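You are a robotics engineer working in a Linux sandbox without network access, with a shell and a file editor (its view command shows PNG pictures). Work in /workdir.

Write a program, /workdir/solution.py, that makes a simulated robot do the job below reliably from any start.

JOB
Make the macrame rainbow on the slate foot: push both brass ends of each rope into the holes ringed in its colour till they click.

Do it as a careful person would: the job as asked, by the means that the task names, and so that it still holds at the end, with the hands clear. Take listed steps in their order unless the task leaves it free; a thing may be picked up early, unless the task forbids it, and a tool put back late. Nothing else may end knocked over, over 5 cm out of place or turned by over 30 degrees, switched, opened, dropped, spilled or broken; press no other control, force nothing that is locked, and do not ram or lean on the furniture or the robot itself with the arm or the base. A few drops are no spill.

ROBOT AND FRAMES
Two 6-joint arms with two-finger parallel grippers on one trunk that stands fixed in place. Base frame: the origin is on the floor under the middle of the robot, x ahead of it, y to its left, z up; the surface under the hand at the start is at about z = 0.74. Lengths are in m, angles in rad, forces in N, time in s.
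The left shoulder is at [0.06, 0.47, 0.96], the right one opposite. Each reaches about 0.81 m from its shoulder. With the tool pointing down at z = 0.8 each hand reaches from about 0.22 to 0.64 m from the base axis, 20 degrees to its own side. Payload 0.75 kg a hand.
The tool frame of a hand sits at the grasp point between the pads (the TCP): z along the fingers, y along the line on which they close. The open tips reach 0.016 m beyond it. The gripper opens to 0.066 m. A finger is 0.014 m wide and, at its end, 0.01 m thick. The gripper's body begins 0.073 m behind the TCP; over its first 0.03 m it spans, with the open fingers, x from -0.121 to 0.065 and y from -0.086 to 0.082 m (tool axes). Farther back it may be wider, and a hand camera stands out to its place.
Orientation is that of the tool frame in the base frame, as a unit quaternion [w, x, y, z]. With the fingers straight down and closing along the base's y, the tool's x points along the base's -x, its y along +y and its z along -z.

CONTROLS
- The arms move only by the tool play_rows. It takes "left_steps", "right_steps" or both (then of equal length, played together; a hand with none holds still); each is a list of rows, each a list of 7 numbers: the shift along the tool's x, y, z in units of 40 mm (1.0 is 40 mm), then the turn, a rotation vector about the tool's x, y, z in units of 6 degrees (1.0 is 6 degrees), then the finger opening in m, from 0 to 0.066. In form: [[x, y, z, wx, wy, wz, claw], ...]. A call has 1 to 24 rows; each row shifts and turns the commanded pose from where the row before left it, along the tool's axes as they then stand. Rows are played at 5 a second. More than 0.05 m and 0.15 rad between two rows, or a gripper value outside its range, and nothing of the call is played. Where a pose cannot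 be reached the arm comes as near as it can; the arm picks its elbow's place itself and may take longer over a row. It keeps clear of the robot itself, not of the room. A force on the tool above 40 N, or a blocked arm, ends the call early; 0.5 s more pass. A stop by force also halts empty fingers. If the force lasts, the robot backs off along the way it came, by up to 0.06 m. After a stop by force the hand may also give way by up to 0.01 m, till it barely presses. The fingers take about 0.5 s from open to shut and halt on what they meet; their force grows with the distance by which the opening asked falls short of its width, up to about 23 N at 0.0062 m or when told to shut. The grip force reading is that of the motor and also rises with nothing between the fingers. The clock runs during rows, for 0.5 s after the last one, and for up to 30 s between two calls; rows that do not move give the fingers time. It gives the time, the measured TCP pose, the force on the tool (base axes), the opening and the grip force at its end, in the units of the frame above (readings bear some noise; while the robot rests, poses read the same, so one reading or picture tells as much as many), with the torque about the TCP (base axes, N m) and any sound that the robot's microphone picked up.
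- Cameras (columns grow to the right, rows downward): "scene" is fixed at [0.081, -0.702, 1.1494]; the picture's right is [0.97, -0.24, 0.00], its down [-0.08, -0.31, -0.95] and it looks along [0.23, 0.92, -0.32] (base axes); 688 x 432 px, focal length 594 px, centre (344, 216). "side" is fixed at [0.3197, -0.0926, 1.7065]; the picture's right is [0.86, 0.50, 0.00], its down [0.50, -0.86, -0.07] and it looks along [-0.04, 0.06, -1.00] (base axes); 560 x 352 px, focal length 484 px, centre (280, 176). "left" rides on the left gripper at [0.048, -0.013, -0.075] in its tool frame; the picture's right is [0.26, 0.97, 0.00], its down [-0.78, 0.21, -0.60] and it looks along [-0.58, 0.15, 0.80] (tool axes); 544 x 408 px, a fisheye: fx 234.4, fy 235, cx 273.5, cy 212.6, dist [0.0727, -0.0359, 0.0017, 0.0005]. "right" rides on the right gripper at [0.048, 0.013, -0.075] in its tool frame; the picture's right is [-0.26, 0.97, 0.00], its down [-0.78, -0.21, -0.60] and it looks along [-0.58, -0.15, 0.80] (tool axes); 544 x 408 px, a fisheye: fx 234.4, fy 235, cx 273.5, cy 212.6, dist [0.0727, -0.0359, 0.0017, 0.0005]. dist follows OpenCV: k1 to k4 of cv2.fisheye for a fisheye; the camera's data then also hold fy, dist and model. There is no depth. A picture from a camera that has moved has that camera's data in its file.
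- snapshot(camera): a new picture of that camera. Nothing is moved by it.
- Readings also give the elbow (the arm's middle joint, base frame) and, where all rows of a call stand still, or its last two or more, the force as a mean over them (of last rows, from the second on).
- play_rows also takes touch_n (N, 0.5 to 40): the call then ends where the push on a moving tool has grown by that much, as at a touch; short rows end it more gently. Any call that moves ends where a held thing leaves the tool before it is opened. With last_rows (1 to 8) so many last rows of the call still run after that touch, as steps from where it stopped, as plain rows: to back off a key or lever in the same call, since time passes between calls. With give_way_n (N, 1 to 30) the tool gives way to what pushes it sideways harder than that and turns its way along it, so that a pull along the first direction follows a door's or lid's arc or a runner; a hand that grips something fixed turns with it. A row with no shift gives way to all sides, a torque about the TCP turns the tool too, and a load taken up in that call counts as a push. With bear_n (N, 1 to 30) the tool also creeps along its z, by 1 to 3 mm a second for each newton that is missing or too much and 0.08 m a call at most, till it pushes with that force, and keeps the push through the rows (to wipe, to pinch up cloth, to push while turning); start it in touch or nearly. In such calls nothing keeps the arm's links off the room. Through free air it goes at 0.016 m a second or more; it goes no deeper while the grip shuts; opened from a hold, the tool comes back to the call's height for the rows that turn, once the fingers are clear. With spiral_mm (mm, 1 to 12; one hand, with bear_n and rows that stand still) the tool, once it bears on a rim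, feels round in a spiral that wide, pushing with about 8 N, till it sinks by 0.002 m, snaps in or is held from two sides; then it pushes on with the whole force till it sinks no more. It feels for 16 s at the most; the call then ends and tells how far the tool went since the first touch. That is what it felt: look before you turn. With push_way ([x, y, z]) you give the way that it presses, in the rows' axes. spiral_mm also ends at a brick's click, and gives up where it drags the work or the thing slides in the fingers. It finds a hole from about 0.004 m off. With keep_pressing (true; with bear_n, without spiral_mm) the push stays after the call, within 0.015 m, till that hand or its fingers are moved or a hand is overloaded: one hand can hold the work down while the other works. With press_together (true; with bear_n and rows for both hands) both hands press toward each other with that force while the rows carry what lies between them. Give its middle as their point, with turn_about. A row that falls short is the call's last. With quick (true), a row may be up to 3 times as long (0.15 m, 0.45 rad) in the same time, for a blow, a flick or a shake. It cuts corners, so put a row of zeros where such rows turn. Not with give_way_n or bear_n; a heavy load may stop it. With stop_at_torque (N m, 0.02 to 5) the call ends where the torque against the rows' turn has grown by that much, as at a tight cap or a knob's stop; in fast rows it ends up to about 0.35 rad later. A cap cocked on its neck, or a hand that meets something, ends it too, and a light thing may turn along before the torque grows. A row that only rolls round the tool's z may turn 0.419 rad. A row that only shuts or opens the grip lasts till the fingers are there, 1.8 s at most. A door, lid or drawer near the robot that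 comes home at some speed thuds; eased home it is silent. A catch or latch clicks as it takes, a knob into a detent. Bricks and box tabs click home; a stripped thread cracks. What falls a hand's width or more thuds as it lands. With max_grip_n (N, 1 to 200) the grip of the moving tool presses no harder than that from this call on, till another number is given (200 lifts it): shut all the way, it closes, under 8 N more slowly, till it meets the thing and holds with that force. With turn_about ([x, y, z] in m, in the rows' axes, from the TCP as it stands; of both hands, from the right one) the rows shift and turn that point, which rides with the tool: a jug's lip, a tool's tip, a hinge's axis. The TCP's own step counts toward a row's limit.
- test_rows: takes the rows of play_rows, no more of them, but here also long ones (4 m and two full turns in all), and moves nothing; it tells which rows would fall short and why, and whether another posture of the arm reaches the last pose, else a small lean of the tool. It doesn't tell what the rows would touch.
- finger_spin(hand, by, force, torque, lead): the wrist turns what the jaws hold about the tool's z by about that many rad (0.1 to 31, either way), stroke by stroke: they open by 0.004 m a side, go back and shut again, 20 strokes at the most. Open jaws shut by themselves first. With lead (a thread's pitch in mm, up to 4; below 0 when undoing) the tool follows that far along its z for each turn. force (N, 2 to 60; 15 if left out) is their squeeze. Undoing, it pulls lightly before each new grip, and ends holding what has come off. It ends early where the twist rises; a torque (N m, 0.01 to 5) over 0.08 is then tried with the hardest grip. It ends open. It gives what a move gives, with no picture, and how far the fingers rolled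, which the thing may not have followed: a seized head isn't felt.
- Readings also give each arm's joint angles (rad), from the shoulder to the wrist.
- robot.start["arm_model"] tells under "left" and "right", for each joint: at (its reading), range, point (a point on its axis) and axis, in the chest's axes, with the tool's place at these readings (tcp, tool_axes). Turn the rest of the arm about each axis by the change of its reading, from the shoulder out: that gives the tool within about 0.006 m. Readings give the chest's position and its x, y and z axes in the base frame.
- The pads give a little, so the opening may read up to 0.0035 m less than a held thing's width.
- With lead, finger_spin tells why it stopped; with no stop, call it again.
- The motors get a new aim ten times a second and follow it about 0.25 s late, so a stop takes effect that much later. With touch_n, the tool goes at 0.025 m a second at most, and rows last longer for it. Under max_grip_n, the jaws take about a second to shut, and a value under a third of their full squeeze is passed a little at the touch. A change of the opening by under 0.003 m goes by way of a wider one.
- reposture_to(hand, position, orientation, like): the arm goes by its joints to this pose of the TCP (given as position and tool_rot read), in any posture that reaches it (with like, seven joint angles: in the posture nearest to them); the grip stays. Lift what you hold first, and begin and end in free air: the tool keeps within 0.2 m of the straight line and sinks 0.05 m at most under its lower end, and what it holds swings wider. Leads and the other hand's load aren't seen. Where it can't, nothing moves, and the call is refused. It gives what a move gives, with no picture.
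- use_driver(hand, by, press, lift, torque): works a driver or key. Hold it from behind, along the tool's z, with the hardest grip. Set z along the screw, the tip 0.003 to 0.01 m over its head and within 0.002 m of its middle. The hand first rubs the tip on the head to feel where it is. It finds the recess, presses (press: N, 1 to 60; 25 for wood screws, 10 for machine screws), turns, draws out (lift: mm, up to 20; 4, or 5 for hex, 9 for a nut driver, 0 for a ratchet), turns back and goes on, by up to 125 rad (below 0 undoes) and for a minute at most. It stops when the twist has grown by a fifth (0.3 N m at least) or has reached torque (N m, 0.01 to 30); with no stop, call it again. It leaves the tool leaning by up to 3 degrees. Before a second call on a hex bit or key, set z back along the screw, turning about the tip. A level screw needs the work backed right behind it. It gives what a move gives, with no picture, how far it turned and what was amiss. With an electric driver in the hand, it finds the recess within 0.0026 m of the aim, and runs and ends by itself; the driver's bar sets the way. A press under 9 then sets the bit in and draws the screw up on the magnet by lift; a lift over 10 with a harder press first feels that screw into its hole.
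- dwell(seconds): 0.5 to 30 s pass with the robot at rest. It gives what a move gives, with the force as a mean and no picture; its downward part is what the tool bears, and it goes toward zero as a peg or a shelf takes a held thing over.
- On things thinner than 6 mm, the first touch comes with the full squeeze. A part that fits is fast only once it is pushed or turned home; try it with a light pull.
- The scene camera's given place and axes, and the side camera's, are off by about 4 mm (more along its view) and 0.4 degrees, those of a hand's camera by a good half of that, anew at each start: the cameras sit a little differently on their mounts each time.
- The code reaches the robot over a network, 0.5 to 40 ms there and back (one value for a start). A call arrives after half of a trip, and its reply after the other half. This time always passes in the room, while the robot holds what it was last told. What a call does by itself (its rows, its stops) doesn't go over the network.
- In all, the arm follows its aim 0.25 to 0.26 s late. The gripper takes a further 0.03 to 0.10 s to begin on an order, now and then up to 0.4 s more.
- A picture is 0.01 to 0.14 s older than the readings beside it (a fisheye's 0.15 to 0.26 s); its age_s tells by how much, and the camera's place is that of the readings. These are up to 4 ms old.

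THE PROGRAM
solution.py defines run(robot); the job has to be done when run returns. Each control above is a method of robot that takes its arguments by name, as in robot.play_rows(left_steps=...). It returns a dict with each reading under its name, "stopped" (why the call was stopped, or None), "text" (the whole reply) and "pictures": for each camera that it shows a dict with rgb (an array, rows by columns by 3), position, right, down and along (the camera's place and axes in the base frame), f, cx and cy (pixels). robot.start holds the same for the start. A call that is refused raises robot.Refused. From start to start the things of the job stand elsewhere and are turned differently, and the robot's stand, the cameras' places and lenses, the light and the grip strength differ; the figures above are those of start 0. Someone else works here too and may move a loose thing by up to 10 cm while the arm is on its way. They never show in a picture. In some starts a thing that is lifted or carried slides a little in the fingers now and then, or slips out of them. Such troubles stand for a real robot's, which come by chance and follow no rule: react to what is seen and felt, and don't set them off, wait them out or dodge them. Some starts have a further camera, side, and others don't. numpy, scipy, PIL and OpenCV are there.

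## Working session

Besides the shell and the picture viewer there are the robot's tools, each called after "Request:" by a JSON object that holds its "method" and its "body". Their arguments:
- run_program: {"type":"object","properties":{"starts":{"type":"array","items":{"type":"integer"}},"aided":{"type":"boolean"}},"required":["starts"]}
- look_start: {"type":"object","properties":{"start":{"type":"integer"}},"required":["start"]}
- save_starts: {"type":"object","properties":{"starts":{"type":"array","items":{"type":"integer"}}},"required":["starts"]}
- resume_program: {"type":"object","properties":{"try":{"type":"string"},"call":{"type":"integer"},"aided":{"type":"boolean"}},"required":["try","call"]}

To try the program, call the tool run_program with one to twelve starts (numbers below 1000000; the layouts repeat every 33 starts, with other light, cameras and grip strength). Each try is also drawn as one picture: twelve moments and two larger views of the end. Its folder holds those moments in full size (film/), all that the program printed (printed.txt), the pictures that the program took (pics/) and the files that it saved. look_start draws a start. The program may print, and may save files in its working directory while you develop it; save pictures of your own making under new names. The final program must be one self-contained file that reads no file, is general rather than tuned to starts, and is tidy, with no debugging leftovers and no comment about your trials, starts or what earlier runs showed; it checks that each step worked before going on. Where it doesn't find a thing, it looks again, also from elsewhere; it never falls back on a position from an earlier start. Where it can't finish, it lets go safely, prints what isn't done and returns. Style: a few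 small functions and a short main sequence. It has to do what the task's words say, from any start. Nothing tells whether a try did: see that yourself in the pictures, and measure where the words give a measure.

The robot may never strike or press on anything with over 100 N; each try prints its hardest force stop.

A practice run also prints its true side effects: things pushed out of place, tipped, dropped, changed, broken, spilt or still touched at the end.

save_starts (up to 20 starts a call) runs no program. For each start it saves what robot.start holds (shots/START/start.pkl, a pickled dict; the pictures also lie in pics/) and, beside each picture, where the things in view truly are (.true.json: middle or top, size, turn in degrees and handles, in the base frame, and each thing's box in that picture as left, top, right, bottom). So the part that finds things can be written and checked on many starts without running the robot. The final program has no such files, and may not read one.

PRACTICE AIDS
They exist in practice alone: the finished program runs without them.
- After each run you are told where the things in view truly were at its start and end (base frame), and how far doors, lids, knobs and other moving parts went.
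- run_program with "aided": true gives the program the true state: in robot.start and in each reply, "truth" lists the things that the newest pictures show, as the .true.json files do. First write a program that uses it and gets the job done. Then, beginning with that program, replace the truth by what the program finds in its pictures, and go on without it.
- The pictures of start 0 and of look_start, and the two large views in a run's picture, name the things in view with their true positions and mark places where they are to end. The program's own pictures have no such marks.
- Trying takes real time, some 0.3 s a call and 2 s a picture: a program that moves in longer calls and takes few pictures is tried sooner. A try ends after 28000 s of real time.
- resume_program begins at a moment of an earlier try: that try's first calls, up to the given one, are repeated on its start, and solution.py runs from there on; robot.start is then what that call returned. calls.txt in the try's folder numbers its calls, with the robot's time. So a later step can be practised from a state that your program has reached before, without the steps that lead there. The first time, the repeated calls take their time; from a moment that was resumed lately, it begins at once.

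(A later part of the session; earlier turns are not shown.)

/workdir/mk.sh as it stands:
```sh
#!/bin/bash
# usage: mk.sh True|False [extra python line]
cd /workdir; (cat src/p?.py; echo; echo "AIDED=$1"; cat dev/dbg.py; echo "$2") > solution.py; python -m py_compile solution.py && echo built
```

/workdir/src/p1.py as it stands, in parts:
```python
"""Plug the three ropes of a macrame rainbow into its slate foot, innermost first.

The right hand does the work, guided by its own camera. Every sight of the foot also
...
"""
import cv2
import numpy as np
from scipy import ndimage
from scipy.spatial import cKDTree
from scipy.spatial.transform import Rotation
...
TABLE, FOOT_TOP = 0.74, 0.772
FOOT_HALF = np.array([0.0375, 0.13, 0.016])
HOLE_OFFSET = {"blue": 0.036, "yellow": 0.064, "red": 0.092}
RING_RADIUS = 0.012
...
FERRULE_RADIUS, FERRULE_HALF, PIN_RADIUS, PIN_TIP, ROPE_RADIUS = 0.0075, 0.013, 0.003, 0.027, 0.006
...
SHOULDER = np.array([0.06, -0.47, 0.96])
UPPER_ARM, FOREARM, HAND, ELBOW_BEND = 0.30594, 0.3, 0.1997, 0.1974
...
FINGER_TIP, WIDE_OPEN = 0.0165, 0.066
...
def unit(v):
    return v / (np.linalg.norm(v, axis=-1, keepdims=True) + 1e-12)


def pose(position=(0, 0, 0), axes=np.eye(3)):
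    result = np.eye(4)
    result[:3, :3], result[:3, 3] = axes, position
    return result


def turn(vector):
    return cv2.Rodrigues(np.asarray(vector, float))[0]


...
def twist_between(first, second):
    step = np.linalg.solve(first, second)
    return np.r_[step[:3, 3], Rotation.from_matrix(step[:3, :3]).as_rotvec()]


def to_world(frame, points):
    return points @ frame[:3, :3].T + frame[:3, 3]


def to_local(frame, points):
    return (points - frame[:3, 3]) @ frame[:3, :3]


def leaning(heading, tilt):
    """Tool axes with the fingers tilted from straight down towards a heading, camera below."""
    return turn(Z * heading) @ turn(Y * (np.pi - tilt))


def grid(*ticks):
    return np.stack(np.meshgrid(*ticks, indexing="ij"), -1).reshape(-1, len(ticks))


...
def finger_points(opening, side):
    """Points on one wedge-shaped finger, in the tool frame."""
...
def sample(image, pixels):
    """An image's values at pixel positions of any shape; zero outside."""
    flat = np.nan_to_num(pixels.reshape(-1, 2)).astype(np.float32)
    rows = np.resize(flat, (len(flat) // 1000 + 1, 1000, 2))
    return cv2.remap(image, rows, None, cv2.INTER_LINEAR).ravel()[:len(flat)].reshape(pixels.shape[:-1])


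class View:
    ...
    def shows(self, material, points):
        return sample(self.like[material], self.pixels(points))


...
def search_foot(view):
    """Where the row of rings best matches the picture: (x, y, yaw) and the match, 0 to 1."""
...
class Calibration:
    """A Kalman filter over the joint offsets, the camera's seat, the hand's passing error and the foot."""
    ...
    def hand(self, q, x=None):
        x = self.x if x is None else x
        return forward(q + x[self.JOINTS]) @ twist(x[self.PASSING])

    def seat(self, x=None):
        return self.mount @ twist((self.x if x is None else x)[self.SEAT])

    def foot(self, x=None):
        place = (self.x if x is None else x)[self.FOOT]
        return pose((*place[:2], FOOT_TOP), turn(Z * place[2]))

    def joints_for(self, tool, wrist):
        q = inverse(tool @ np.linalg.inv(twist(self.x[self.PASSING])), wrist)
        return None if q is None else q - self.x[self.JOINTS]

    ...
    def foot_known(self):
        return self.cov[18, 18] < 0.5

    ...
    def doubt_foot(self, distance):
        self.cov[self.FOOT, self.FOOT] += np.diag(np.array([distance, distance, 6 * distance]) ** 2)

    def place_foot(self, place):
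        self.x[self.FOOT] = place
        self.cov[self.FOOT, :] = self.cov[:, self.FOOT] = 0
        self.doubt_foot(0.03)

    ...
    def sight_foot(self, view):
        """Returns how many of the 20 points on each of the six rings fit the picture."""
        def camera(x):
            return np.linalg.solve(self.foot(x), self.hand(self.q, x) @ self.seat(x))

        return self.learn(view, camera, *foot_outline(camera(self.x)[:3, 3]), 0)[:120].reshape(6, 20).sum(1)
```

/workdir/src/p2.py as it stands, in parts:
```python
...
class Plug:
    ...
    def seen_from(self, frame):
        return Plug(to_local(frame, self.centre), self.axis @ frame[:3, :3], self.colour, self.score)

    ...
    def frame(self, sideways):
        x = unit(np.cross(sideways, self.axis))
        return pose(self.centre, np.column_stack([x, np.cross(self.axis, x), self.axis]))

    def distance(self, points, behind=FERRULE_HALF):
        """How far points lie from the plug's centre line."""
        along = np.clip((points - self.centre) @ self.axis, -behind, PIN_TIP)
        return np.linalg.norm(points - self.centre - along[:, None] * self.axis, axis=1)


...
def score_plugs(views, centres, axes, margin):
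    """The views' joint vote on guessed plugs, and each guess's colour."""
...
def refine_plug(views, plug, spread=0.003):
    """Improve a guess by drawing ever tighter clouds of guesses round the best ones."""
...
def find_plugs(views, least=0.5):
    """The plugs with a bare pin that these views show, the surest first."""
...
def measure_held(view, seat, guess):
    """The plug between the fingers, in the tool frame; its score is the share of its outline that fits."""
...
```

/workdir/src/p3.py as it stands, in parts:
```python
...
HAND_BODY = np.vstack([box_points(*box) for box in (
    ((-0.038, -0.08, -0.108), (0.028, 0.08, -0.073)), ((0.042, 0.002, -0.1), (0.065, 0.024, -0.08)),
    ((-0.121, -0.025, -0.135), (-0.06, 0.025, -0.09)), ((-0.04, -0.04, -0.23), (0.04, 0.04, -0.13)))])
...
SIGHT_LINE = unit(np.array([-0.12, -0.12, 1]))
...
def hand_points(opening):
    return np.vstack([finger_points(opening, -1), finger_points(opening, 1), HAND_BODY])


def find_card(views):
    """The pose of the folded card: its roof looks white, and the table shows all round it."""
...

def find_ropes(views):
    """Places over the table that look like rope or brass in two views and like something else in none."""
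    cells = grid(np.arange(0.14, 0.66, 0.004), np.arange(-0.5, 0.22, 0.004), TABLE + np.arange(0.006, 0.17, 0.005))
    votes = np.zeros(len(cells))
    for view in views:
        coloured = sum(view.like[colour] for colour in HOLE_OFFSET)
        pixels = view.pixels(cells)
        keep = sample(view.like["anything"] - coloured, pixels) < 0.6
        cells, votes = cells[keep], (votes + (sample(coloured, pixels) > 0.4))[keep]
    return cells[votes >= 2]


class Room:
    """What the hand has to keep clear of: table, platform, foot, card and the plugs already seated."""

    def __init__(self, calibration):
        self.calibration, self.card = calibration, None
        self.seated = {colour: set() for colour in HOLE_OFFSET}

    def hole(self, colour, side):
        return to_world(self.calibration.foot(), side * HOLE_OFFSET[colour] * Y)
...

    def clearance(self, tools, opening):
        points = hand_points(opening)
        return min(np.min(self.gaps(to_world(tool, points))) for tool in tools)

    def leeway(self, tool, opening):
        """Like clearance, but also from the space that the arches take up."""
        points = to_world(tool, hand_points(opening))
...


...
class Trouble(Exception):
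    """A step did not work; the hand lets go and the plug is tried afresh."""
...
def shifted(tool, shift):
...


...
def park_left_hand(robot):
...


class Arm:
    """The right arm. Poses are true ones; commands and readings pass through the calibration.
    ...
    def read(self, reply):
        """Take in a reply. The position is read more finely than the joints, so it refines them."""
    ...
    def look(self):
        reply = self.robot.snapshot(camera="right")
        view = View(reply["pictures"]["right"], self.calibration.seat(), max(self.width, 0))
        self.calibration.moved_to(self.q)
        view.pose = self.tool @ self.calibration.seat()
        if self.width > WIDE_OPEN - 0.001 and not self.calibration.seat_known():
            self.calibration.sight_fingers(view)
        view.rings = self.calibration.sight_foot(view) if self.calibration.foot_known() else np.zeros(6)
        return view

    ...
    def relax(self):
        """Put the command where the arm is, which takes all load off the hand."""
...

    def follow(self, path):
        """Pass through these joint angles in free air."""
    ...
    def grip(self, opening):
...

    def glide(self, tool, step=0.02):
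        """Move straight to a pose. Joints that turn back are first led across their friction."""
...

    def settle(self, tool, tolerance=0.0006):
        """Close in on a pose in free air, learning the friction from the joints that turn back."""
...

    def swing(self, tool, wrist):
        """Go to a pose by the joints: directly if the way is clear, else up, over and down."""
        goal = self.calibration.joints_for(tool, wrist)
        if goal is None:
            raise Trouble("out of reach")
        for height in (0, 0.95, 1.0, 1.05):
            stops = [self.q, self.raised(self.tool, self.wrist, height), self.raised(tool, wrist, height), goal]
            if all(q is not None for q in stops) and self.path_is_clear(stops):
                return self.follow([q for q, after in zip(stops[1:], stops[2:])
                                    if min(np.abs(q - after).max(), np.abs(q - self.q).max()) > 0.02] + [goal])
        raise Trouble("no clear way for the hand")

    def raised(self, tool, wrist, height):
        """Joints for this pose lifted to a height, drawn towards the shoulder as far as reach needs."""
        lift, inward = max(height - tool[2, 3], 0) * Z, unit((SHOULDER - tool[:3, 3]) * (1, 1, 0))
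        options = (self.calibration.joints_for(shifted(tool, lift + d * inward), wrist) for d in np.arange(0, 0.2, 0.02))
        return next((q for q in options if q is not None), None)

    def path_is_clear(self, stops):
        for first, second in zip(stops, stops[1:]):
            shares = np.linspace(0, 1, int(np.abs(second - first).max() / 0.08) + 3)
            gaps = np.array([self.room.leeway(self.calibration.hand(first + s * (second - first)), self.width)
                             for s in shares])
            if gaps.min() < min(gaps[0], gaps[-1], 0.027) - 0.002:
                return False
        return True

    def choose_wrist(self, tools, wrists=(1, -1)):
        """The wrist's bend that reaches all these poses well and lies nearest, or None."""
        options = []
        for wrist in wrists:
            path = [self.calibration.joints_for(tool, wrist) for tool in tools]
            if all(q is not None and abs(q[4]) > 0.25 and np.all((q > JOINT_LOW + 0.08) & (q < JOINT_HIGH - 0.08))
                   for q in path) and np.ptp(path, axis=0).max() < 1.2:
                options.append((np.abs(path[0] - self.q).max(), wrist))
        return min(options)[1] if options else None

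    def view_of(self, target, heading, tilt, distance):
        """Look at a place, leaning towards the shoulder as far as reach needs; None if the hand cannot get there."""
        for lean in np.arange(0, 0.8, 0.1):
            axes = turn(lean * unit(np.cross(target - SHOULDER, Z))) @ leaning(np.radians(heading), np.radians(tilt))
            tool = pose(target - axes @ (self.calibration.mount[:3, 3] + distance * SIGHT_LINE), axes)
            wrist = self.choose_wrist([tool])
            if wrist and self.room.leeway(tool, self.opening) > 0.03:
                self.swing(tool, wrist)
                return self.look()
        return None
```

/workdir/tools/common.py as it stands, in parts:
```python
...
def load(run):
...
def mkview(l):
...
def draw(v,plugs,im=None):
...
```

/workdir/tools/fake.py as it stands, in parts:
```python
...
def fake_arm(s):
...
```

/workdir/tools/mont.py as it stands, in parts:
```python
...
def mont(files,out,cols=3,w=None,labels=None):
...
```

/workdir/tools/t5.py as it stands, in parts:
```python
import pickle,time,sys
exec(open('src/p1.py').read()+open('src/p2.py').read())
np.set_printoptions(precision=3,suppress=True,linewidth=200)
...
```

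View /workdir/view/a.png

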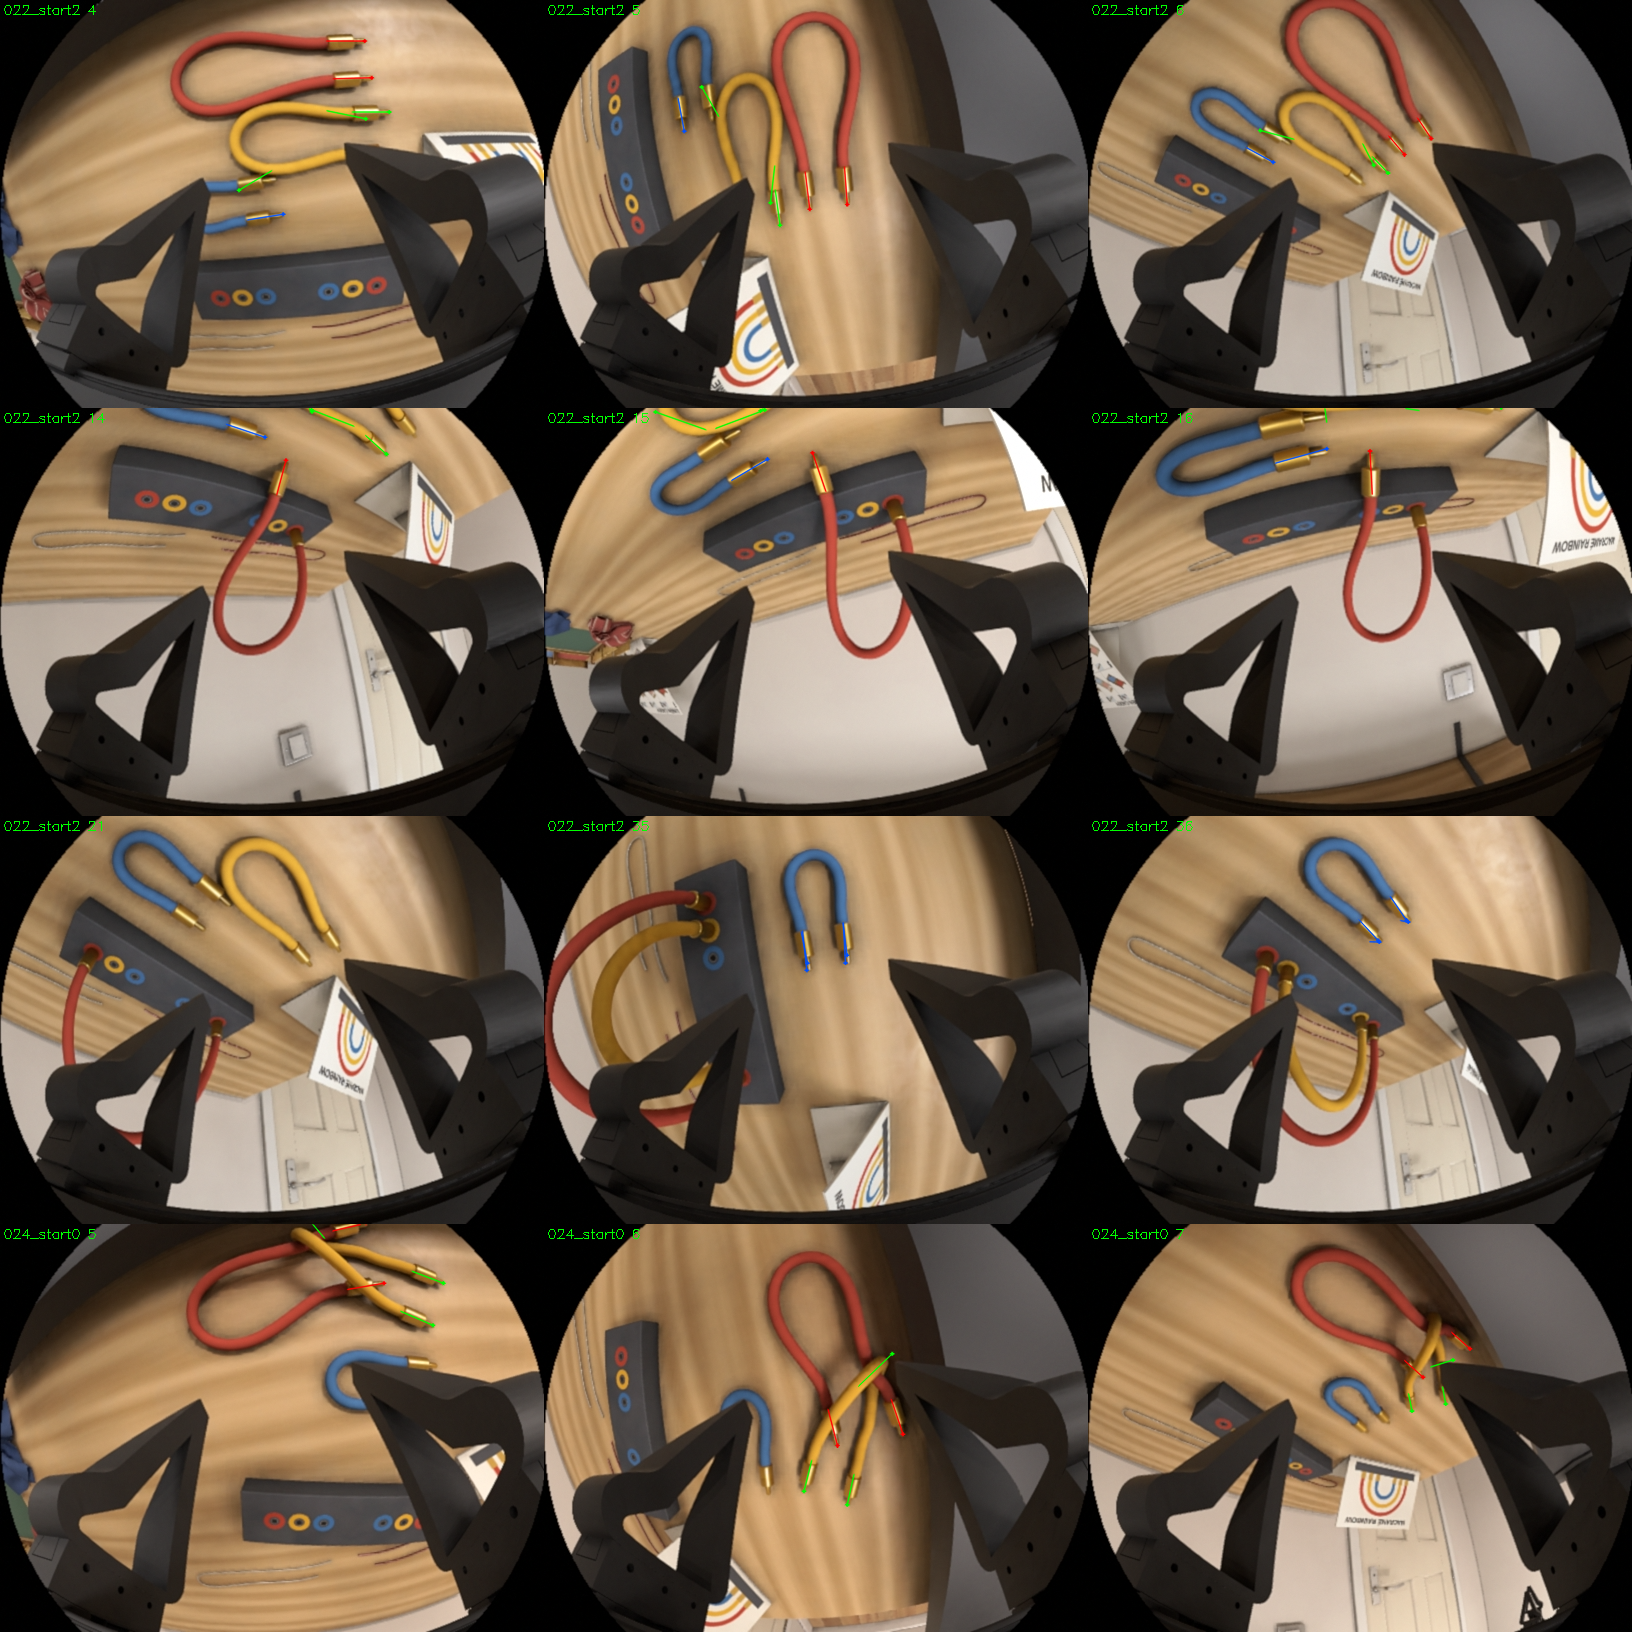

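```bash
cd /workdir && cp -r src src_bak_024 && python - <<'E'
import re
p=open('src/p1.py').read()
p=p.replace('''"""Plug the three ropes of a macrame rainbow into its slate foot, innermost first.
''','''"""Plug the three ropes of a macrame rainbow into its slate foot, outermost first.
''')
p=p.replace('import cv2\nimport numpy as np\nfrom scipy import ndimage\n','import copy\n\nimport cv2\nimport numpy as np\n')
p=p.replace('HOLE_OFFSET = {"blue": 0.036, "yellow": 0.064, "red": 0.092}','HOLE_OFFSET = {"red": 0.092, "yellow": 0.064, "blue": 0.036}')
p=p.replace('''        """Returns how many of the 20 points on each of the six rings fit the picture."""''','''        """Returns how many of the 120 points on the six rings fit the picture."""''')
p=p.replace('''[:3, 3]), 0)[:120].reshape(6, 20).sum(1)''','''[:3, 3]), 0)[:120].sum()

    def track_foot(self, view):
        """Sight the foot, and search the whole picture for it if few of its rings are where they were."""
        fitting = self.sight_foot(view) if self.foot_known() else 0
        place, match = search_foot(view) if fitting < 45 else (None, 0)
        if match > 0.15:
            afresh = copy.deepcopy(self)
            afresh.place_foot(place)
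            if afresh.sight_foot(view) > max(fitting + 20, 45):
                self.x, self.cov = afresh.x, afresh.cov
        view.pose = self.hand(self.q) @ self.seat()''')
open('src/p1.py','w').write(p)

p=open('src/p3.py').read()
a=p.index('def find_ropes'); b=p.index('class Room')
p=p[:a]+'''def find_ropes(views):
    """The places over the table that most views show as rope or brass, by colour; brass counts as yellow."""
    cells = grid(np.arange(0.14, 0.66, 0.004), np.arange(-0.55, 0.22, 0.004), TABLE + np.arange(0.006, 0.17, 0.005))
    votes = np.zeros((len(cells), 4), np.float32)
    for view in views:
        pixels = view.pixels(cells)
        votes += np.column_stack([sample(view.like[material], pixels) for material in (*HOLE_OFFSET, "anything")])
        keep = votes[:, 3] - votes[:, :3].sum(1) < 1.5
        cells, votes = cells[keep], votes[keep]
    solid = votes[:, :3].sum(1) > np.maximum(0.72 * votes[:, 3], 1.5)
    return {colour: cells[solid & (votes[:, :3].argmax(1) == k)] for k, colour in enumerate(HOLE_OFFSET)}


'''+p[b:]
p=p.replace('''        view.rings = self.calibration.sight_foot(view) if self.calibration.foot_known() else np.zeros(6)
''','''        self.calibration.track_foot(view)
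''')
a=p.index('    def swing('); b=p.index('    def choose_wrist')
p=p[:a]+'''    def swing(self, tool, wrist):
        """Go to a pose by the joints: directly if the way is clear, else up, over and down."""
        goal = self.calibration.joints_for(tool, wrist) if wrist else None
        if goal is None:
            raise Trouble("out of reach")
        for room, inward, height in grid([0.027, 0.012], [0, 0.06], [0, 0.95, 1.0, 1.06]):
            stops = [self.q, self.raised(self.tool, self.wrist, height, inward), self.raised(tool, wrist, height), goal]
            if all(q is not None for q in stops) and self.path_is_clear(stops, room):
                return self.follow([q for q, after in zip(stops[1:], stops[2:])
                                    if min(np.abs(q - after).max(), np.abs(q - self.q).max()) > 0.02] + [goal])
        raise Trouble("no clear way for the hand")

    def raised(self, tool, wrist, height, inward=0):
        """Joints for this pose lifted to a height, drawn towards the shoulder as far as reach needs."""
        lift, way = max(height - tool[2, 3], 0) * Z, unit((SHOULDER - tool[:3, 3]) * (1, 1, 0))
        options = (self.calibration.joints_for(shifted(tool, lift + d * way), wrist) for d in np.arange(inward, 0.2, 0.02))
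        return next((q for q in options if q is not None), None)

    def path_is_clear(self, stops, room):
        for first, second in zip(stops, stops[1:]):
            shares = np.linspace(0, 1, int(np.abs(second - first).max() / 0.08) + 3)
            gaps = np.array([self.room.leeway(self.calibration.hand(first + s * (second - first)), self.width)
                             for s in shares])
            if gaps.min() < min(gaps[0], gaps[-1], room) - 0.002:
                return False
        return True

'''+p[b:]
a=p.index('    def view_of')
p=p[:a]+'''    def view_of(self, target, heading, tilt, distance):
        """Look at a place, leaning towards the shoulder as far as reach needs; None if the hand cannot get there."""
        for lean, back in grid(np.arange(0, 0.8, 0.1), [0, 0.05]):
            axes = turn(lean * unit(np.cross(target - SHOULDER, Z))) @ leaning(np.radians(heading), np.radians(tilt))
            tool = pose(target - axes @ (self.calibration.mount[:3, 3] + (distance + back) * SIGHT_LINE), axes)
            wrist = self.choose_wrist([tool])
            if wrist and self.room.leeway(tool, self.opening) > 0.03:
                self.swing(tool, wrist)
                return self.look()
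        return None

    def views_of(self, target, sights):
        views = [self.view_of(np.asarray(target), *sight) for sight in sights]
        return [view for view in views if view]
'''
p=p.replace('''    def clearance(self''','''    def on_table(self, points):
        return points[(points[:, 2] < TABLE + 0.02) & (self.gaps(points)[1] > 0.004)]

    def clearance(self''')
open('src/p3.py','w').write(p)
E
cat > src/p4.py <<'E'


# ---------------------------------------------------------------- planning

RELEASE_OPENING, APPROACH = 0.02, 0.06
Grasp = collections.namedtuple("Grasp", "cost plug tool opening")


def ideal_hold(angle):
    """A plug in the tool frame, gripped behind the ferrule's middle, its pin at an angle to the fingers."""
    axis = np.array([np.sin(angle), 0, np.cos(angle)])
    return Plug(np.array([0.002, 0, 0.01]) + 0.0025 * axis, axis)


def holding(plug, sideways, held):
    """The tool pose that puts the held plug in another's place, the fingers closing along `sideways`."""
    return plug.frame(sideways) @ np.linalg.inv(held.frame(Y))


def drawn_back(tool, distance=APPROACH):
    return tool @ pose(-distance * Z)


def over_hole(hole, heading, held, height):
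    return holding(Plug(hole + (height + PIN_TIP) * Z, -Z), turn(Z * heading) @ Y, held)


def best_heading(arm, hole, held):
    """From which direction the hand best puts the held plug in a hole, or None."""
    options = []
    for off_square in np.radians(np.arange(-40, 41, 4)):
        heading = arm.calibration.x[-1] + off_square
        tools = [over_hole(hole, heading, held, height) for height in (-0.014, 0.02)]
        if arm.choose_wrist(tools):
            gap = arm.room.clearance(tools, RELEASE_OPENING)
            stretch = np.linalg.norm(to_world(tools[0], -HAND * Z) - SHOULDER)
            if gap > 0.001:
                options.append((abs(off_square) + 200 * max(0.006 - gap, 0) + 30 * max(stretch - 0.575, 0), heading))
    return min(options)[1] if options else None


def grasps(arm, plug, ropes, angles):
    """Ways to grip a plug, the best first: deep, with room for the hand, and with no rope under the fingers."""
    cells = np.vstack([*ropes.values(), np.zeros(3)])
    others = cKDTree(cells[plug.distance(cells, 0.03) > 0.0115])
    across = plug.frame(unit(np.cross(plug.axis, (0.1, 0.2, 1))))[:3, :3]
    options = []
    for opening in (0.023, 0.03):
        fingers = np.vstack([finger_points(opening, side) for side in (-1, 1)])
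        for angle, roll in np.radians(grid(angles, np.arange(0, 360, 5))):
            tool = holding(plug, across @ (np.cos(roll), np.sin(roll), 0), ideal_hold(angle))
            shallow = max(TABLE + 0.0005 - to_world(tool, fingers)[:, 2].min(), 0) / max(-tool[2, 2], 0.15)
            way_in = [drawn_back(tool, shallow + back) for back in (0, 0.015, 0.035, APPROACH)]
            if tool[2, 2] > -0.15 or shallow > 0.0045 or not arm.choose_wrist(way_in):
                continue
            tips, body = (np.vstack([to_world(t, points) for t in way_in]) for points in (fingers, HAND_BODY))
            gap = min(arm.room.gaps(tips)[1].min(), np.min(arm.room.gaps(body)) - 0.006)
            if gap > 0.001:
                on_tips, on_body = (np.maximum(0.006 - others.query(points, distance_upper_bound=0.01)[0], 0)
                                    for points in (tips, body))
                cost = (200 * shallow + 150 * max(0.008 - gap, 0) + 150 * on_tips.max() + 3 * on_tips.sum()
                        + 60 * on_body.max() + np.radians(max(angles)) - angle + 40 * (0.03 - opening))
                options.append(Grasp(cost, plug, way_in[0], opening))
    return sorted(options, key=lambda grasp: grasp.cost)


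def leash_path(arm, q, held, goal):
    """Joint angles that take a plug whose rope is already fast to a tool pose by the short way, or None."""
    start = arm.calibration.hand(q)
    first, last = (to_world(tool, held.centre) for tool in (start, goal))
    rotation = twist_between(start, goal)[3:]
    shares = np.linspace(0, 1, int(np.linalg.norm(rotation) / 0.3) + 3)
    for rise in (0.008, 0.025, 0.05):
        path = [q]
        for share in shares:
            axes = start[:3, :3] @ turn(share * rotation)
            centre = first + share * (last - first)
            centre[2] = max(first[2], last[2]) + rise
            options = [arm.calibration.joints_for(pose(centre - axes @ held.centre, axes), wrist) for wrist in (1, -1)]
            options = [option for option in options if option is not None and np.abs(option - path[-1]).max() < 1]
            if not options:
                break
            path.append(min(options, key=lambda option: np.abs(option - path[-1]).max()))
        else:
            if arm.room.clearance([arm.calibration.hand(q) for q in path[1:]], 0.015) > 0.004:
                return path[1:]
    return None


def plan_grasp(arm, plugs, ropes):
    """The best grasp from which a plug can reach its hole, with the wrist's bend and the hole's side.

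    A rope's first end goes to the side from which its other end hangs towards the middle of the foot.
    """
    options = [grasp for plug in plugs for grasp in grasps(arm, plug, ropes, (46, 54, 62))[:25]]
    for grasp in sorted(options, key=lambda grasp: grasp.cost - 3 * grasp.plug.score):
        held, taken = grasp.plug.seen_from(grasp.tool), arm.room.seated[grasp.plug.colour]
        side = -min(taken) if taken else -1 if to_local(grasp.tool, ropes[held.colour])[:, 1].sum() > 0 else 1
        hole = arm.room.hole(held.colour, side)
        heading = best_heading(arm, hole, held)
        for wrist in (arm.wrist, -arm.wrist) if heading is not None else ():
            if arm.choose_wrist([grasp.tool, drawn_back(grasp.tool)], [wrist]) and (not taken or leash_path(
                    arm, arm.calibration.joints_for(grasp.tool, wrist), held, over_hole(hole, heading, held, 0.012))):
                return grasp, wrist, side
    return None, None, None


def rope_pieces(cells):
    """Short pieces of a rope on the table, each facing both ways, in the form of plugs."""
    pieces = []
    for near in sorted(cKDTree(cells).query_ball_point(cells, 0.015), key=len, reverse=True):
        centre = np.r_[cells[near, :2].mean(0), TABLE + FERRULE_RADIUS]
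        if len(near) > 15 and all(np.linalg.norm(centre - piece.centre) > 0.015 for piece in pieces):
            axis = np.r_[np.linalg.svd(cells[near, :2] - centre[:2])[2][0], 0]
            pieces += [Plug(centre, axis), Plug(centre, -axis)]
    return pieces


def plan_drag(arm, colour, plugs, ropes):
    """Where to grip a lying rope and how to shift it so that it lies in the open, with the wrist's bend."""
    lying = arm.room.on_table(ropes[colour])
    whole = np.vstack([lying[::5], *(plug.tip() for plug in plugs)])
    others = cKDTree(np.vstack([cells for other, cells in ropes.items() if other != colour] + [np.zeros(3)]))

    def crowding(shift):
        moved = whole + shift
        return (0.2 * np.linalg.norm(shift) + max(0.05 - others.query(moved)[0].min(), 0)
                + max(0.3 - moved[:, 0].min(), 0) + max(0.07 - arm.room.gaps(moved)[1].min(), 0))

    shifts = grid(np.arange(-0.1, 0.25, 0.02), np.arange(-0.36, 0.2, 0.02), [0])
    shifts = shifts[(np.linalg.norm(shifts, axis=1) > 0.05) & (whole[:, 1].min() + shifts[:, 1] > -0.5)]
    options = [grasp for piece in rope_pieces(lying) for grasp in grasps(arm, piece, ropes, (60, 90))[:2]]
    for shift in sorted(shifts, key=crowding)[:10]:
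        for grasp in sorted(options, key=lambda grasp: grasp.cost - 5 * grasp.plug.centre @ unit(shift)):
            way = [shifted(grasp.tool, share * shift + 0.008 * Z) for share in np.linspace(0, 1, 6)]
            wrist = arm.choose_wrist([drawn_back(grasp.tool), *way, drawn_back(way[-1])])
            if wrist and arm.room.clearance(way, grasp.opening) > 0.004:
                return grasp, wrist, shift
    return None, None, None


# ---------------------------------------------------------------- the steps

def survey_foot(arm):
    """Find the foot and the card beside it."""
    views = []
    for x, y, heading, tilt in ((0.48, -0.08, 0, 12), (0.48, -0.2, 10, 25), (0.5, 0.05, 30, 30), (0.4, -0.1, 0, 0)):
        views += arm.views_of((x, y, TABLE), [(heading, tilt, 0.33)])
        if arm.calibration.foot_known():
            beside = to_world(arm.calibration.foot(), 0.16 * Y - 0.03 * X)
            arm.room.card = find_card(views + arm.views_of(beside, [(20, 20, 0.3), (90, 20, 0.3)]))
            return
    raise Trouble("the foot was not found")


def survey_rope(arm, colour, swerve):
    """Views of a rope's loose ends from several sides, all turned by `swerve` degrees."""
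    views = []
    if arm.room.seated[colour]:
        target = to_world(arm.calibration.foot(), -0.04 * X)
        sights = ((0, 0, 0.3), (40, 40, 0.24), (-15, 40, 0.24), (10, 60, 0.22))
    else:
        views = arm.views_of((0.33, -0.12 + swerve / 250, TABLE), [(swerve, -5, 0.36), (90 + swerve, -10, 0.36)])
        lying = arm.room.on_table(find_ropes(views)[colour])
        if len(lying) < 10:
            raise Trouble("it was not found")
        target, sights = np.median(lying, 0), ((90, -20, 0.24), (60, 20, 0.24), (0, -18, 0.24))
    return views + arm.views_of(target, [(heading + swerve, *rest) for heading, *rest in sights])


def loose_ends(room, views, colour):
    plugs = [plug for plug in find_plugs(views) if plug.colour == colour and all(
        np.linalg.norm(plug.centre - room.hole(colour, side)) > 0.022 for side in room.seated[colour])]
    return [plug for plug in plugs if plug.score > plugs[0].score - 0.15][:2 - len(room.seated[colour])]


def close_on(arm, tool, opening):
    """Move in along the fingers and shut them."""
    arm.opening = opening
    arm.settle(drawn_back(tool, 0.022), 0.0015)
    for _ in range(2):
        arm.glide(tool, 0.006)
        if np.linalg.norm(arm.tool[:3, 3] - tool[:3, 3]) > 0.008:
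            raise Trouble("something is in the fingers' way")
    arm.grip(0)


def drag_clear(arm, grasp, wrist, shift):
    """Draw a rope across the table, out from among the others."""
    arm.swing(drawn_back(grasp.tool), wrist)
    close_on(arm, grasp.tool, grasp.opening)
    if arm.width < 0.006:
        raise Trouble("the fingers missed the rope")
    for step in (0.008 * Z, shift + 0.008 * Z, shift + 0.002 * Z):
        arm.glide(shifted(grasp.tool, step), 0.01)
    let_go(arm)


def pick_up(arm, grasp, wrist, views):
    """Look at the plug once more from close by and grip it. Returns it in the tool frame."""
    arm.swing(drawn_back(grasp.tool), wrist)
    close = arm.look()
    plug = refine_plug(views + [close], grasp.plug, 0.002)
    if score_plugs([close], plug.centre[None], plug.axis[None], 1.5)[0] < 0.35:
        raise Trouble("the plug is not where it was seen")
    tool = holding(plug, grasp.tool[:3, 1], grasp.plug.seen_from(grasp.tool))
    tool[2, 3] += max(TABLE + 0.0005 - to_world(tool, hand_points(grasp.opening))[:, 2].min(), 0)
    close_on(arm, tool, grasp.opening)
    if not 0.0125 < arm.width < 0.0165:
        raise Trouble("the fingers did not close on the ferrule")
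    plug.colour = grasp.plug.colour
    return check_hold(arm, plug.seen_from(arm.tool))


def check_hold(arm, held):
    """Look, and measure the plug between the fingers anew."""
    view = arm.look()
    if arm.width < 0.0125:
        raise Trouble("the plug slipped out of the fingers")
    return measure_held(view, arm.calibration.seat(), held)


def carry(arm, held, side):
    """Bring the held plug upright over its hole. Returns it as measured there, and the hand's heading."""
    heading = best_heading(arm, arm.room.hole(held.colour, side), held)
    if heading is None:
        raise Trouble("the hole is out of reach")

    def goal():
        return over_hole(arm.room.hole(held.colour, side), heading, held, 0.012)

    def in_front(height):
        return shifted(goal(), height * Z - 0.09 * arm.calibration.foot()[:3, 0])

    if arm.room.seated[held.colour]:
        path = leash_path(arm, arm.q, held, goal())
        if path is None:
            raise Trouble("no way to the hole")
        arm.follow(path)
    else:
        arm.glide(shifted(arm.tool, 0.04 * Z), 0.01)
        held = check_hold(arm, held)
        arm.swing(in_front(0.18), arm.choose_wrist([goal(), in_front(0.03), in_front(0.18)]), least_height=1.0)
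        held = check_hold(arm, held)
        arm.glide(in_front(0.03))
        held = check_hold(arm, held)
        arm.glide(goal(), 0.012)
    return check_hold(arm, held), heading


def pin_depth(arm, held):
    return FOOT_TOP - to_world(arm.tool, held.tip())[2]


def enter_hole(arm, held, side, heading, probe):
    """Hover over the hole, a little beyond or short of it by `probe`, and lower the pin gently."""
    for _ in range(3):
        goal = over_hole(arm.room.hole(held.colour, side) + probe * turn(Z * heading) @ X, heading, held, 0.003)
        miss = to_world(arm.tool, held.tip()) - to_world(goal, held.tip())
        if np.linalg.norm(miss * (1, 1, 0.4)) < 0.0012:
            break
        arm.settle(goal)
        held = check_hold(arm, held)
    for depth in (0.003, 0.006, 0.009, 0.009):
        arm.glide(shifted(goal, -depth * Z), 0.003)
    return held


def press(arm, held):
    """Press the pin down, rocking it if it sticks, then pull lightly. True if it clicked and holds."""
    arm.heard = ""
    for rock in (0, 5, -10, 10, -5):
        rows = [[0, 0, 0, 0, rock / 6 / 8 * (k < 8), 0, 0] for k in range(24)]
        arm.read(arm.robot.play_rows(right_steps=rows, bear_n=20, give_way_n=1, push_way=(-arm.tool[2, :3]).tolist(),
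                                     turn_about=held.tip().tolist()))
        if "snap" in arm.heard:
            break
    arm.relax()
    arm.calibration.doubt_foot(0.002)
    pulled = shifted(arm.tool, 0.007 * Z)
    for _ in range(2):
        arm.glide(pulled, 0.004)
    arm.relax()
    return "snap" in arm.heard and pin_depth(arm, held) > 0.01


def push_home(arm, held, side, heading):
    for probe in (-0.001, -0.0035, 0.0015, -0.001, -0.006, 0.004):
        held = enter_hole(arm, held, side, heading, probe)
        if pin_depth(arm, held) > 0.003 and press(arm, held):
            arm.room.seated[held.colour].add(side)
            return let_go(arm)
        arm.relax()
        for _ in range(2):
            arm.glide(shifted(arm.tool, (pin_depth(arm, held) + 0.007) * Z), 0.004)
        held = check_hold(arm, held)
    raise Trouble("the pin did not go home")


def let_go(arm):
    """Open a little, back away, and open wide."""
    arm.grip(min(max(RELEASE_OPENING, arm.width + 0.004, arm.opening), WIDE_OPEN))
    arm.glide(drawn_back(arm.tool, 0.035), 0.008)
    arm.glide(shifted(drawn_back(arm.tool, 0.05), 0.02 * Z))
    arm.grip(WIDE_OPEN)


def set_down(arm):
    """Lower what the hand holds to the table, clear of the foot."""
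    points = np.vstack([hand_points(RELEASE_OPENING), ideal_hold(np.radians(54)).tip()])
    for back in np.arange(0, 0.15, 0.02):
        above_table = shifted(arm.tool, -back * arm.calibration.foot()[:3, 0])
        drop = arm.room.gaps(to_world(above_table, points))[0].min() - 0.008
        if drop < 0.01 or all(arm.room.gaps(to_world(above_table, points) - share * drop * Z)[1].min() > 0.008
                              for share in (0, 0.5, 1)):
            break
    if drop >= 0.01:
        for tool in (shifted(arm.tool, 0.015 * Z), shifted(above_table, 0.015 * Z), shifted(above_table, -drop * Z)):
            arm.glide(tool, 0.01)


def recover(arm):
    """After a step went wrong: take the load off the hand, put down what it holds and let go."""
    for step in (Arm.relax, set_down, let_go, let_go):
        if arm.opening < WIDE_OPEN and (step is not set_down or arm.opening < 0.006 < arm.width):
            with contextlib.suppress(Trouble, arm.robot.Refused):
                step(arm)


def plug_one_end(arm, colour, failures):
    """Seat one loose end of a rope, first drawing the rope into the open if its ends are hard to grip."""
    for good_enough in (0.9, 1.4, np.inf):
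        views = survey_rope(arm, colour, (0, 25, -20)[failures % 3])
        plugs, ropes = loose_ends(arm.room, views, colour), find_ropes(views)
        grasp, wrist, side = plan_grasp(arm, plugs, ropes)
        if arm.room.seated[colour] or grasp and grasp.cost < good_enough or good_enough == np.inf:
            break
        drag = plan_drag(arm, colour, plugs, ropes)
        if drag[0] is None:
            break
        drag_clear(arm, *drag)
    if grasp is None:
        raise Trouble("no loose end can be gripped")
    held, heading = carry(arm, pick_up(arm, grasp, wrist, views), side)
    push_home(arm, held, side, heading)


def inspect(arm):
    """Look at the rainbow, and strike off any end whose rope does not rise from its hole."""
    views = arm.views_of(arm.calibration.foot()[:3, 3], [(20, 45, 0.26), (-10, 45, 0.26)])
    for colour, sides in arm.room.seated.items():
        for side in list(sides):
            rising = arm.room.hole(colour, side) + grid([0], [-0.003, 0, 0.003], [0.031, 0.035, 0.039])
            if views and max(view.shows(colour, rising).mean() for view in views) < 0.3:
                sides.remove(side)


def run(robot):
    park_left_hand(robot)
    arm = Arm(robot)
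    arm.look()
    failures = collections.Counter()
    while colour := next((c for c, sides in arm.room.seated.items() if len(sides) < 2 and failures[c] < 7), None):
        try:
            if arm.room.card is None:
                survey_foot(arm)
            plug_one_end(arm, colour, failures[colour])
            if len(arm.room.seated[colour]) == 2:
                inspect(arm)
        except (Trouble, robot.Refused) as trouble:
            print(f"{colour} rope: {trouble}")
            failures[colour] += 1
            recover(arm)
    for colour, sides in arm.room.seated.items():
        if len(sides) < 2:
            print(f"Not done: {2 - len(sides)} end(s) of the {colour} rope are not plugged in.")
E
python - <<'E'
p=open('/workdir/src/p1.py').read()
p=p.replace('import copy\n','import collections\nimport contextlib\nimport copy\n')
open('/workdir/src/p1.py','w').write(p)
p=open('/workdir/src/p3.py').read()
p=p.replace('def swing(self, tool, wrist):','def swing(self, tool, wrist, least_height=0):')
p=p.replace("for room, inward, height in grid([0.027, 0.012], [0, 0.06], [0, 0.95, 1.0, 1.06]):","for room, inward, height in grid([0.027, 0.012], [0, 0.06], np.maximum([0, 0.95, 1.0, 1.06], least_height)):")
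open('/workdir/src/p3.py','w').write(p)
E
cat > dev/dbg.py <<'E'


# ======== debugging (never in the final program)
import pickle,time,traceback,sys
np.set_printoptions(precision=4,suppress=True,linewidth=200)
LOG=[]; G={'stop':None}; OUT=open('trace.txt','w')
_print=print
def print(*a,**k): _print(*a,file=OUT); OUT.flush()
class Done(BaseException): pass
class Spy:
    def __init__(s,robot): s.r=robot; s.start=robot.start; s.Refused=robot.Refused; s.t=0; s.n=0; s.truth=robot.start.get('truth')
    def __getattr__(s,k):
        f=getattr(s.r,k)
        def g(**kw):
            r=f(**kw); s.n+=1; s.t=r.get('time_s',s.t)
            if k=='snapshot': s.truth=r.get('truth')
            ex={a:b for a,b in r.items() if b and not a.startswith(('left','right_','chest','right j','text','head','time','truth','pict','stops so'))}
            if 'bear_n' in kw: print('   [%d] bear F %s z %.4f'%(s.n,r['right_ft_force'],r['right_position'][2]))
            if ex: print('   [%d %.1f %s]'%(s.n,s.t,k),str(ex)[:200])
            return r
        return g
def say(*a): r=G['robot']; print('[%d %.0fs v%d]'%(r.n,r.t,len(LOG)-1),*a)
_sight=Calibration.sight_foot
def sight(s,v): v.rings=_sight(s,v); return v.rings
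Calibration.sight_foot=sight
_look=Arm.look
def look(s):
    G['arm']=s; before=s.calibration.x[18:].copy()
    v=_look(s); c=s.calibration
    v.truth=s.robot.truth; v.index=len(LOG)
    cam=dict(v.picture); cam['rgb']=cv2.imencode('.png',cam['rgb'])[1]
    LOG.append(dict(cam=cam,pose=v.pose,seat=c.seat(),op=s.width,foot=c.foot(),card=s.room.card,truth=s.robot.truth,q=s.q,tool=s.tool,rings=getattr(v,'rings',0),call=s.robot.n,t=s.robot.t,x=c.x.copy(),seated={k:set(x) for k,x in s.room.seated.items()},fn=[f.name for f in traceback.extract_stack()[-5:-1]]))
    if before[0] and np.linalg.norm(before[:2]-c.x[18:20])>0.012: say('FOOT MOVED',before,c.x[18:])
    for t in v.truth or []:
        if 'slate' in t['name']: G['foot']=t
    return v
Arm.look=look
def trace(name,after):
    f=globals()[name]
    def g(*a,**k):
        t=time.time(); r=f(*a,**k); m=after(r,*a)
        if m is not None: say(name,m,'(%.1fs)'%(time.time()-t))
        if G['stop'] and G['stop'](name): raise Done
        return r
    globals()[name]=g
def onfoot(p): return to_local(G['arm'].calibration.foot(),p)
def mm(p): return (np.asarray(p)*1000).round(1)
def _hold(r,arm,held):
    LOG[-1].update(held=(r.centre,r.axis),guess=(held.centre,held.axis))
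    tip=onfoot(to_world(arm.tool,r.tip()))
    return 'c %s ang %.1f yaw %.1f fit %.2f tip %s rings %s F %s w %.4f'%(mm(r.centre),np.degrees(np.arctan2(r.axis[0],r.axis[2])),np.degrees(r.axis[1]),r.score,mm(tip),LOG[-1]['rings'],arm.force.round(0),arm.width)
trace('check_hold',_hold)
def _ends(r,room,views,colour):
    LOG[-1]['survey']=[v.index for v in views]
    return colour+' '+' '.join('%.2f@%s%s'%(p.score,mm(p.centre).round(),p.axis.round(1)) for p in r)
trace('loose_ends',_ends)
def _g(g): return 'cost %.2f at %s (foot %s) ax %s z %s op %.3f'%(g.cost,mm(g.plug.centre).round(),mm(onfoot(g.plug.centre)).round(),g.plug.axis.round(2),g.tool[:3,2].round(2),g.opening)
trace('plan_grasp',lambda r,*a:'none' if r[0] is None else _g(r[0])+' wrist %d side %d'%r[1:])
trace('plan_drag',lambda r,*a:'none' if r[0] is None else _g(r[0])+' wrist %d shift %s'%r[1:])
trace('drag_clear',lambda r,*a:'done')
trace('pick_up',lambda r,arm,*a:'held %s ang %.0f fit %.2f w %.4f'%(mm(r.centre),np.degrees(np.arctan2(r.axis[0],r.axis[2])),r.score,arm.width))
trace('survey_foot',lambda r,arm:'foot %s card %s'%(arm.calibration.x[18:],None if arm.room.card is None else arm.room.card[:2,[3,0]].T.round(2).tolist()))
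trace('carry',lambda r,arm,*a:'heading %.0f held %s ang %.0f fit %.2f'%(np.degrees(r[1]-arm.calibration.x[-1]),mm(r[0].centre),np.degrees(np.arctan2(r[0].axis[0],r[0].axis[2])),r[0].score))
trace('push_home',lambda r,*a:'OK')
trace('recover',lambda r,arm:'opening %.3f'%arm.width)
trace('inspect',lambda r,arm:arm.room.seated)
trace('press',lambda r,arm,held:'%s depth %.1f'%(r,1000*pin_depth(arm,held)))
trace('enter_hole',lambda r,arm,h,s,hd,p:'probe %.1f depth %.1f tip %s'%(p*1000,1000*pin_depth(arm,r),mm(onfoot(to_world(arm.tool,r.tip())))))
def mtrace(name):
    f=getattr(Arm,name)
    def g(s,tool,*a,**k):
        r=f(s,tool,*a,**k); d=twist_between(tool,s.tool)
        if traceback.extract_stack()[-2].name!='settle': say('    ',name,'miss',mm(s.tool[:3,3]-tool[:3,3]),np.degrees(d[3:]).round(1),'F',s.force.round(0))
        return r
    setattr(Arm,name,g)
mtrace('glide'); mtrace('settle')
trace('refine_plug',lambda r,views,p,*a:'moved %s score %.2f close %.2f'%(mm(r.centre-p.centre),r.score,score_plugs(views[-1:],r.centre[None],r.axis[None],1.5)[0][0]) if traceback.extract_stack()[-3].name=='pick_up' else None)
_run=run
def run(robot):
    G['robot']=Spy(robot)
    try: _run(G['robot'])
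    except Done: pass
    except Exception: traceback.print_exc(file=OUT)
    finally:
        pickle.dump(LOG,open('log.pkl','wb')); print('SEATED',G['arm'].room.seated); _print('SEATED',G['arm'].room.seated); OUT.close()
E
cat > tools/brief.sh <<'E'
#!/bin/bash
# key events of runs
for r in "$@"; do echo "#### $r"; grep -v "^$\|glide\|settle\|check_hold\|push_home OK\|survey_foot\|snap\|bear F" /workdir/runs/$r/trace.txt | sed -e 's/ ([0-9.]*s)$//; s/\[ /[/g; s/\. / /g; s/\.\]/]/g' | tr -s ' ' | cut -c1-170; done
E
./mk.sh True
cat > tools/t13.py <<'E'
exec(open('/workdir/tools/fake.py').read())
# plan on logged surveys: t13.py RUN view
run=sys.argv[1]; L=load(run); k=int(sys.argv[2]); l=L[k]; arm=fake_arm(int(run.split('start')[1])%33)
F=l['foot']; arm.calibration.x[18:]=[*F[:2,3],np.arctan2(F[1,0],F[0,0])]; arm.room.seated={c:l['seated'][c] for c in HOLE_OFFSET}
if 'x' in l: arm.calibration.x=l['x']; arm.room.card=l['card']; arm.q=l['q']
views=[mkview(L[i]) for i in l['survey']]; colour=[c for c in HOLE_OFFSET if len(l['seated'][c])<2][0]
t=time.time(); plugs=loose_ends(arm.room,views,colour); ropes=find_ropes(views); print(time.time()-t,{c:len(v) for c,v in ropes.items()},[(p.centre,round(p.score,2)) for p in plugs])
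g,w,s=plan_grasp(arm,plugs,ropes); print(time.time()-t,g and (g.cost,g.plug.centre,g.tool[:3,2],g.opening),w,s)
g,w,s=plan_drag(arm,colour,plugs,ropes); print(time.time()-t,g and (g.cost,g.plug.centre,g.plug.axis,g.tool[:3,2],g.opening),w,s)
ims=[]
for v in views:
    im=draw(v,plugs+([g.plug] if g else []))
    for c,col in zip(HOLE_OFFSET,((255,0,255),(0,255,0),(255,255,0))):
        for x,y in v.pixels(ropes[c][::3]).astype(int): cv2.circle(im,(x,y),0,col,-1)
    ims.append(im)
mont(ims,'/workdir/view/a.png',3,544)
E
python tools/t13.py 024_start0 7;  python tools/t13.py 024_start8 7; python tools/t13.py 024_start20 8; python tools/t13.py 022_start2 6; python tools/t13.py 024_start5 7
```

```text
built
4.3571617603302 {'red': 1472, 'yellow': 2302, 'blue': 324} [(array([ 0.185, -0.02 ,  0.749]), np.float64(0.66)), (array([ 0.251, -0.023,  0.747]), np.float64(0.63))]
5.141106605529785 (np.float64(3.9758089446107774), array([ 0.251, -0.023,  0.747]), array([-0.183,  0.463, -0.867]), 0.023) 1 -1
14.246161460876465 (np.float64(0.8041669676447305), array([ 0.278, -0.134,  0.747]), array([ 0.199, -0.98 ,  0.   ]), array([-0.049, -0.01 , -0.999]), 0.03) 1 [ 0.12 -0.24  0.  ]
4.674084424972534 {'red': 1211, 'yellow': 1786, 'blue': 460} [(array([ 0.249, -0.021,  0.75 ]), np.float64(0.92)), (array([ 0.211, -0.034,  0.749]), np.float64(0.83))]
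5.515976905822754 (np.float64(1.394600986767162), array([ 0.249, -0.021,  0.75 ]), array([-0.303,  0.436, -0.847]), 0.03) 1 1
13.82520341873169 (np.float64(0.9573579380598134), array([ 0.297, -0.183,  0.747]), array([-0.835, -0.551, -0.   ]), array([ 0.013, -0.02 , -1.   ]), 0.03) 1 [ 0.1  -0.24  0.  ]
5.660287618637085 {'red': 1294, 'yellow': 2038, 'blue': 394} [(array([ 0.316, -0.019,  0.749]), np.float64(0.88)), (array([ 0.277, -0.011,  0.748]), np.float64(0.74))]
6.854271173477173 (np.float64(0.6692536162137053), array([ 0.316, -0.019,  0.749]), array([ 0.1  ,  0.43 , -0.897]), 0.023) 1 -1
16.706137657165527 (np.float64(0.3969554303458587), array([ 0.315, -0.062,  0.747]), array([ 0.119, -0.993,  0.   ]), array([-0.035, -0.004, -0.999]), 0.03) 1 [0.06 0.   0.  ]
4.419720888137817 {'red': 1524, 'yellow': 2085, 'blue': 702} [(array([0.293, 0.02 , 0.749]), np.float64(0.84)), (array([0.253, 0.024, 0.749]), np.float64(0.81))]
5.0664660930633545 (np.float64(1.353004210582536), array([0.293, 0.02 , 0.749]), array([-0.005,  0.451, -0.892]), 0.03) 1 -1
13.980454683303833 (np.float64(0.9132000321319658), array([ 0.261, -0.148,  0.747]), array([-0.974, -0.226, -0.   ]), array([-0.001,  0.004, -1.   ]), 0.03) 1 [ 0.1 -0.3  0. ]
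3.699564218521118 {'red': 1525, 'yellow': 2181, 'blue': 489} [(array([ 0.189, -0.001,  0.754]), np.float64(0.77))]
4.21375584602356 None None None
10.818985223770142 (np.float64(1.7186221075688657), array([ 0.244, -0.126,  0.747]), array([-0.079, -0.997, -0.   ]), array([-0.255,  0.02 , -0.967]), 0.03) 1 [ 0.12 -0.2   0.  ]
```

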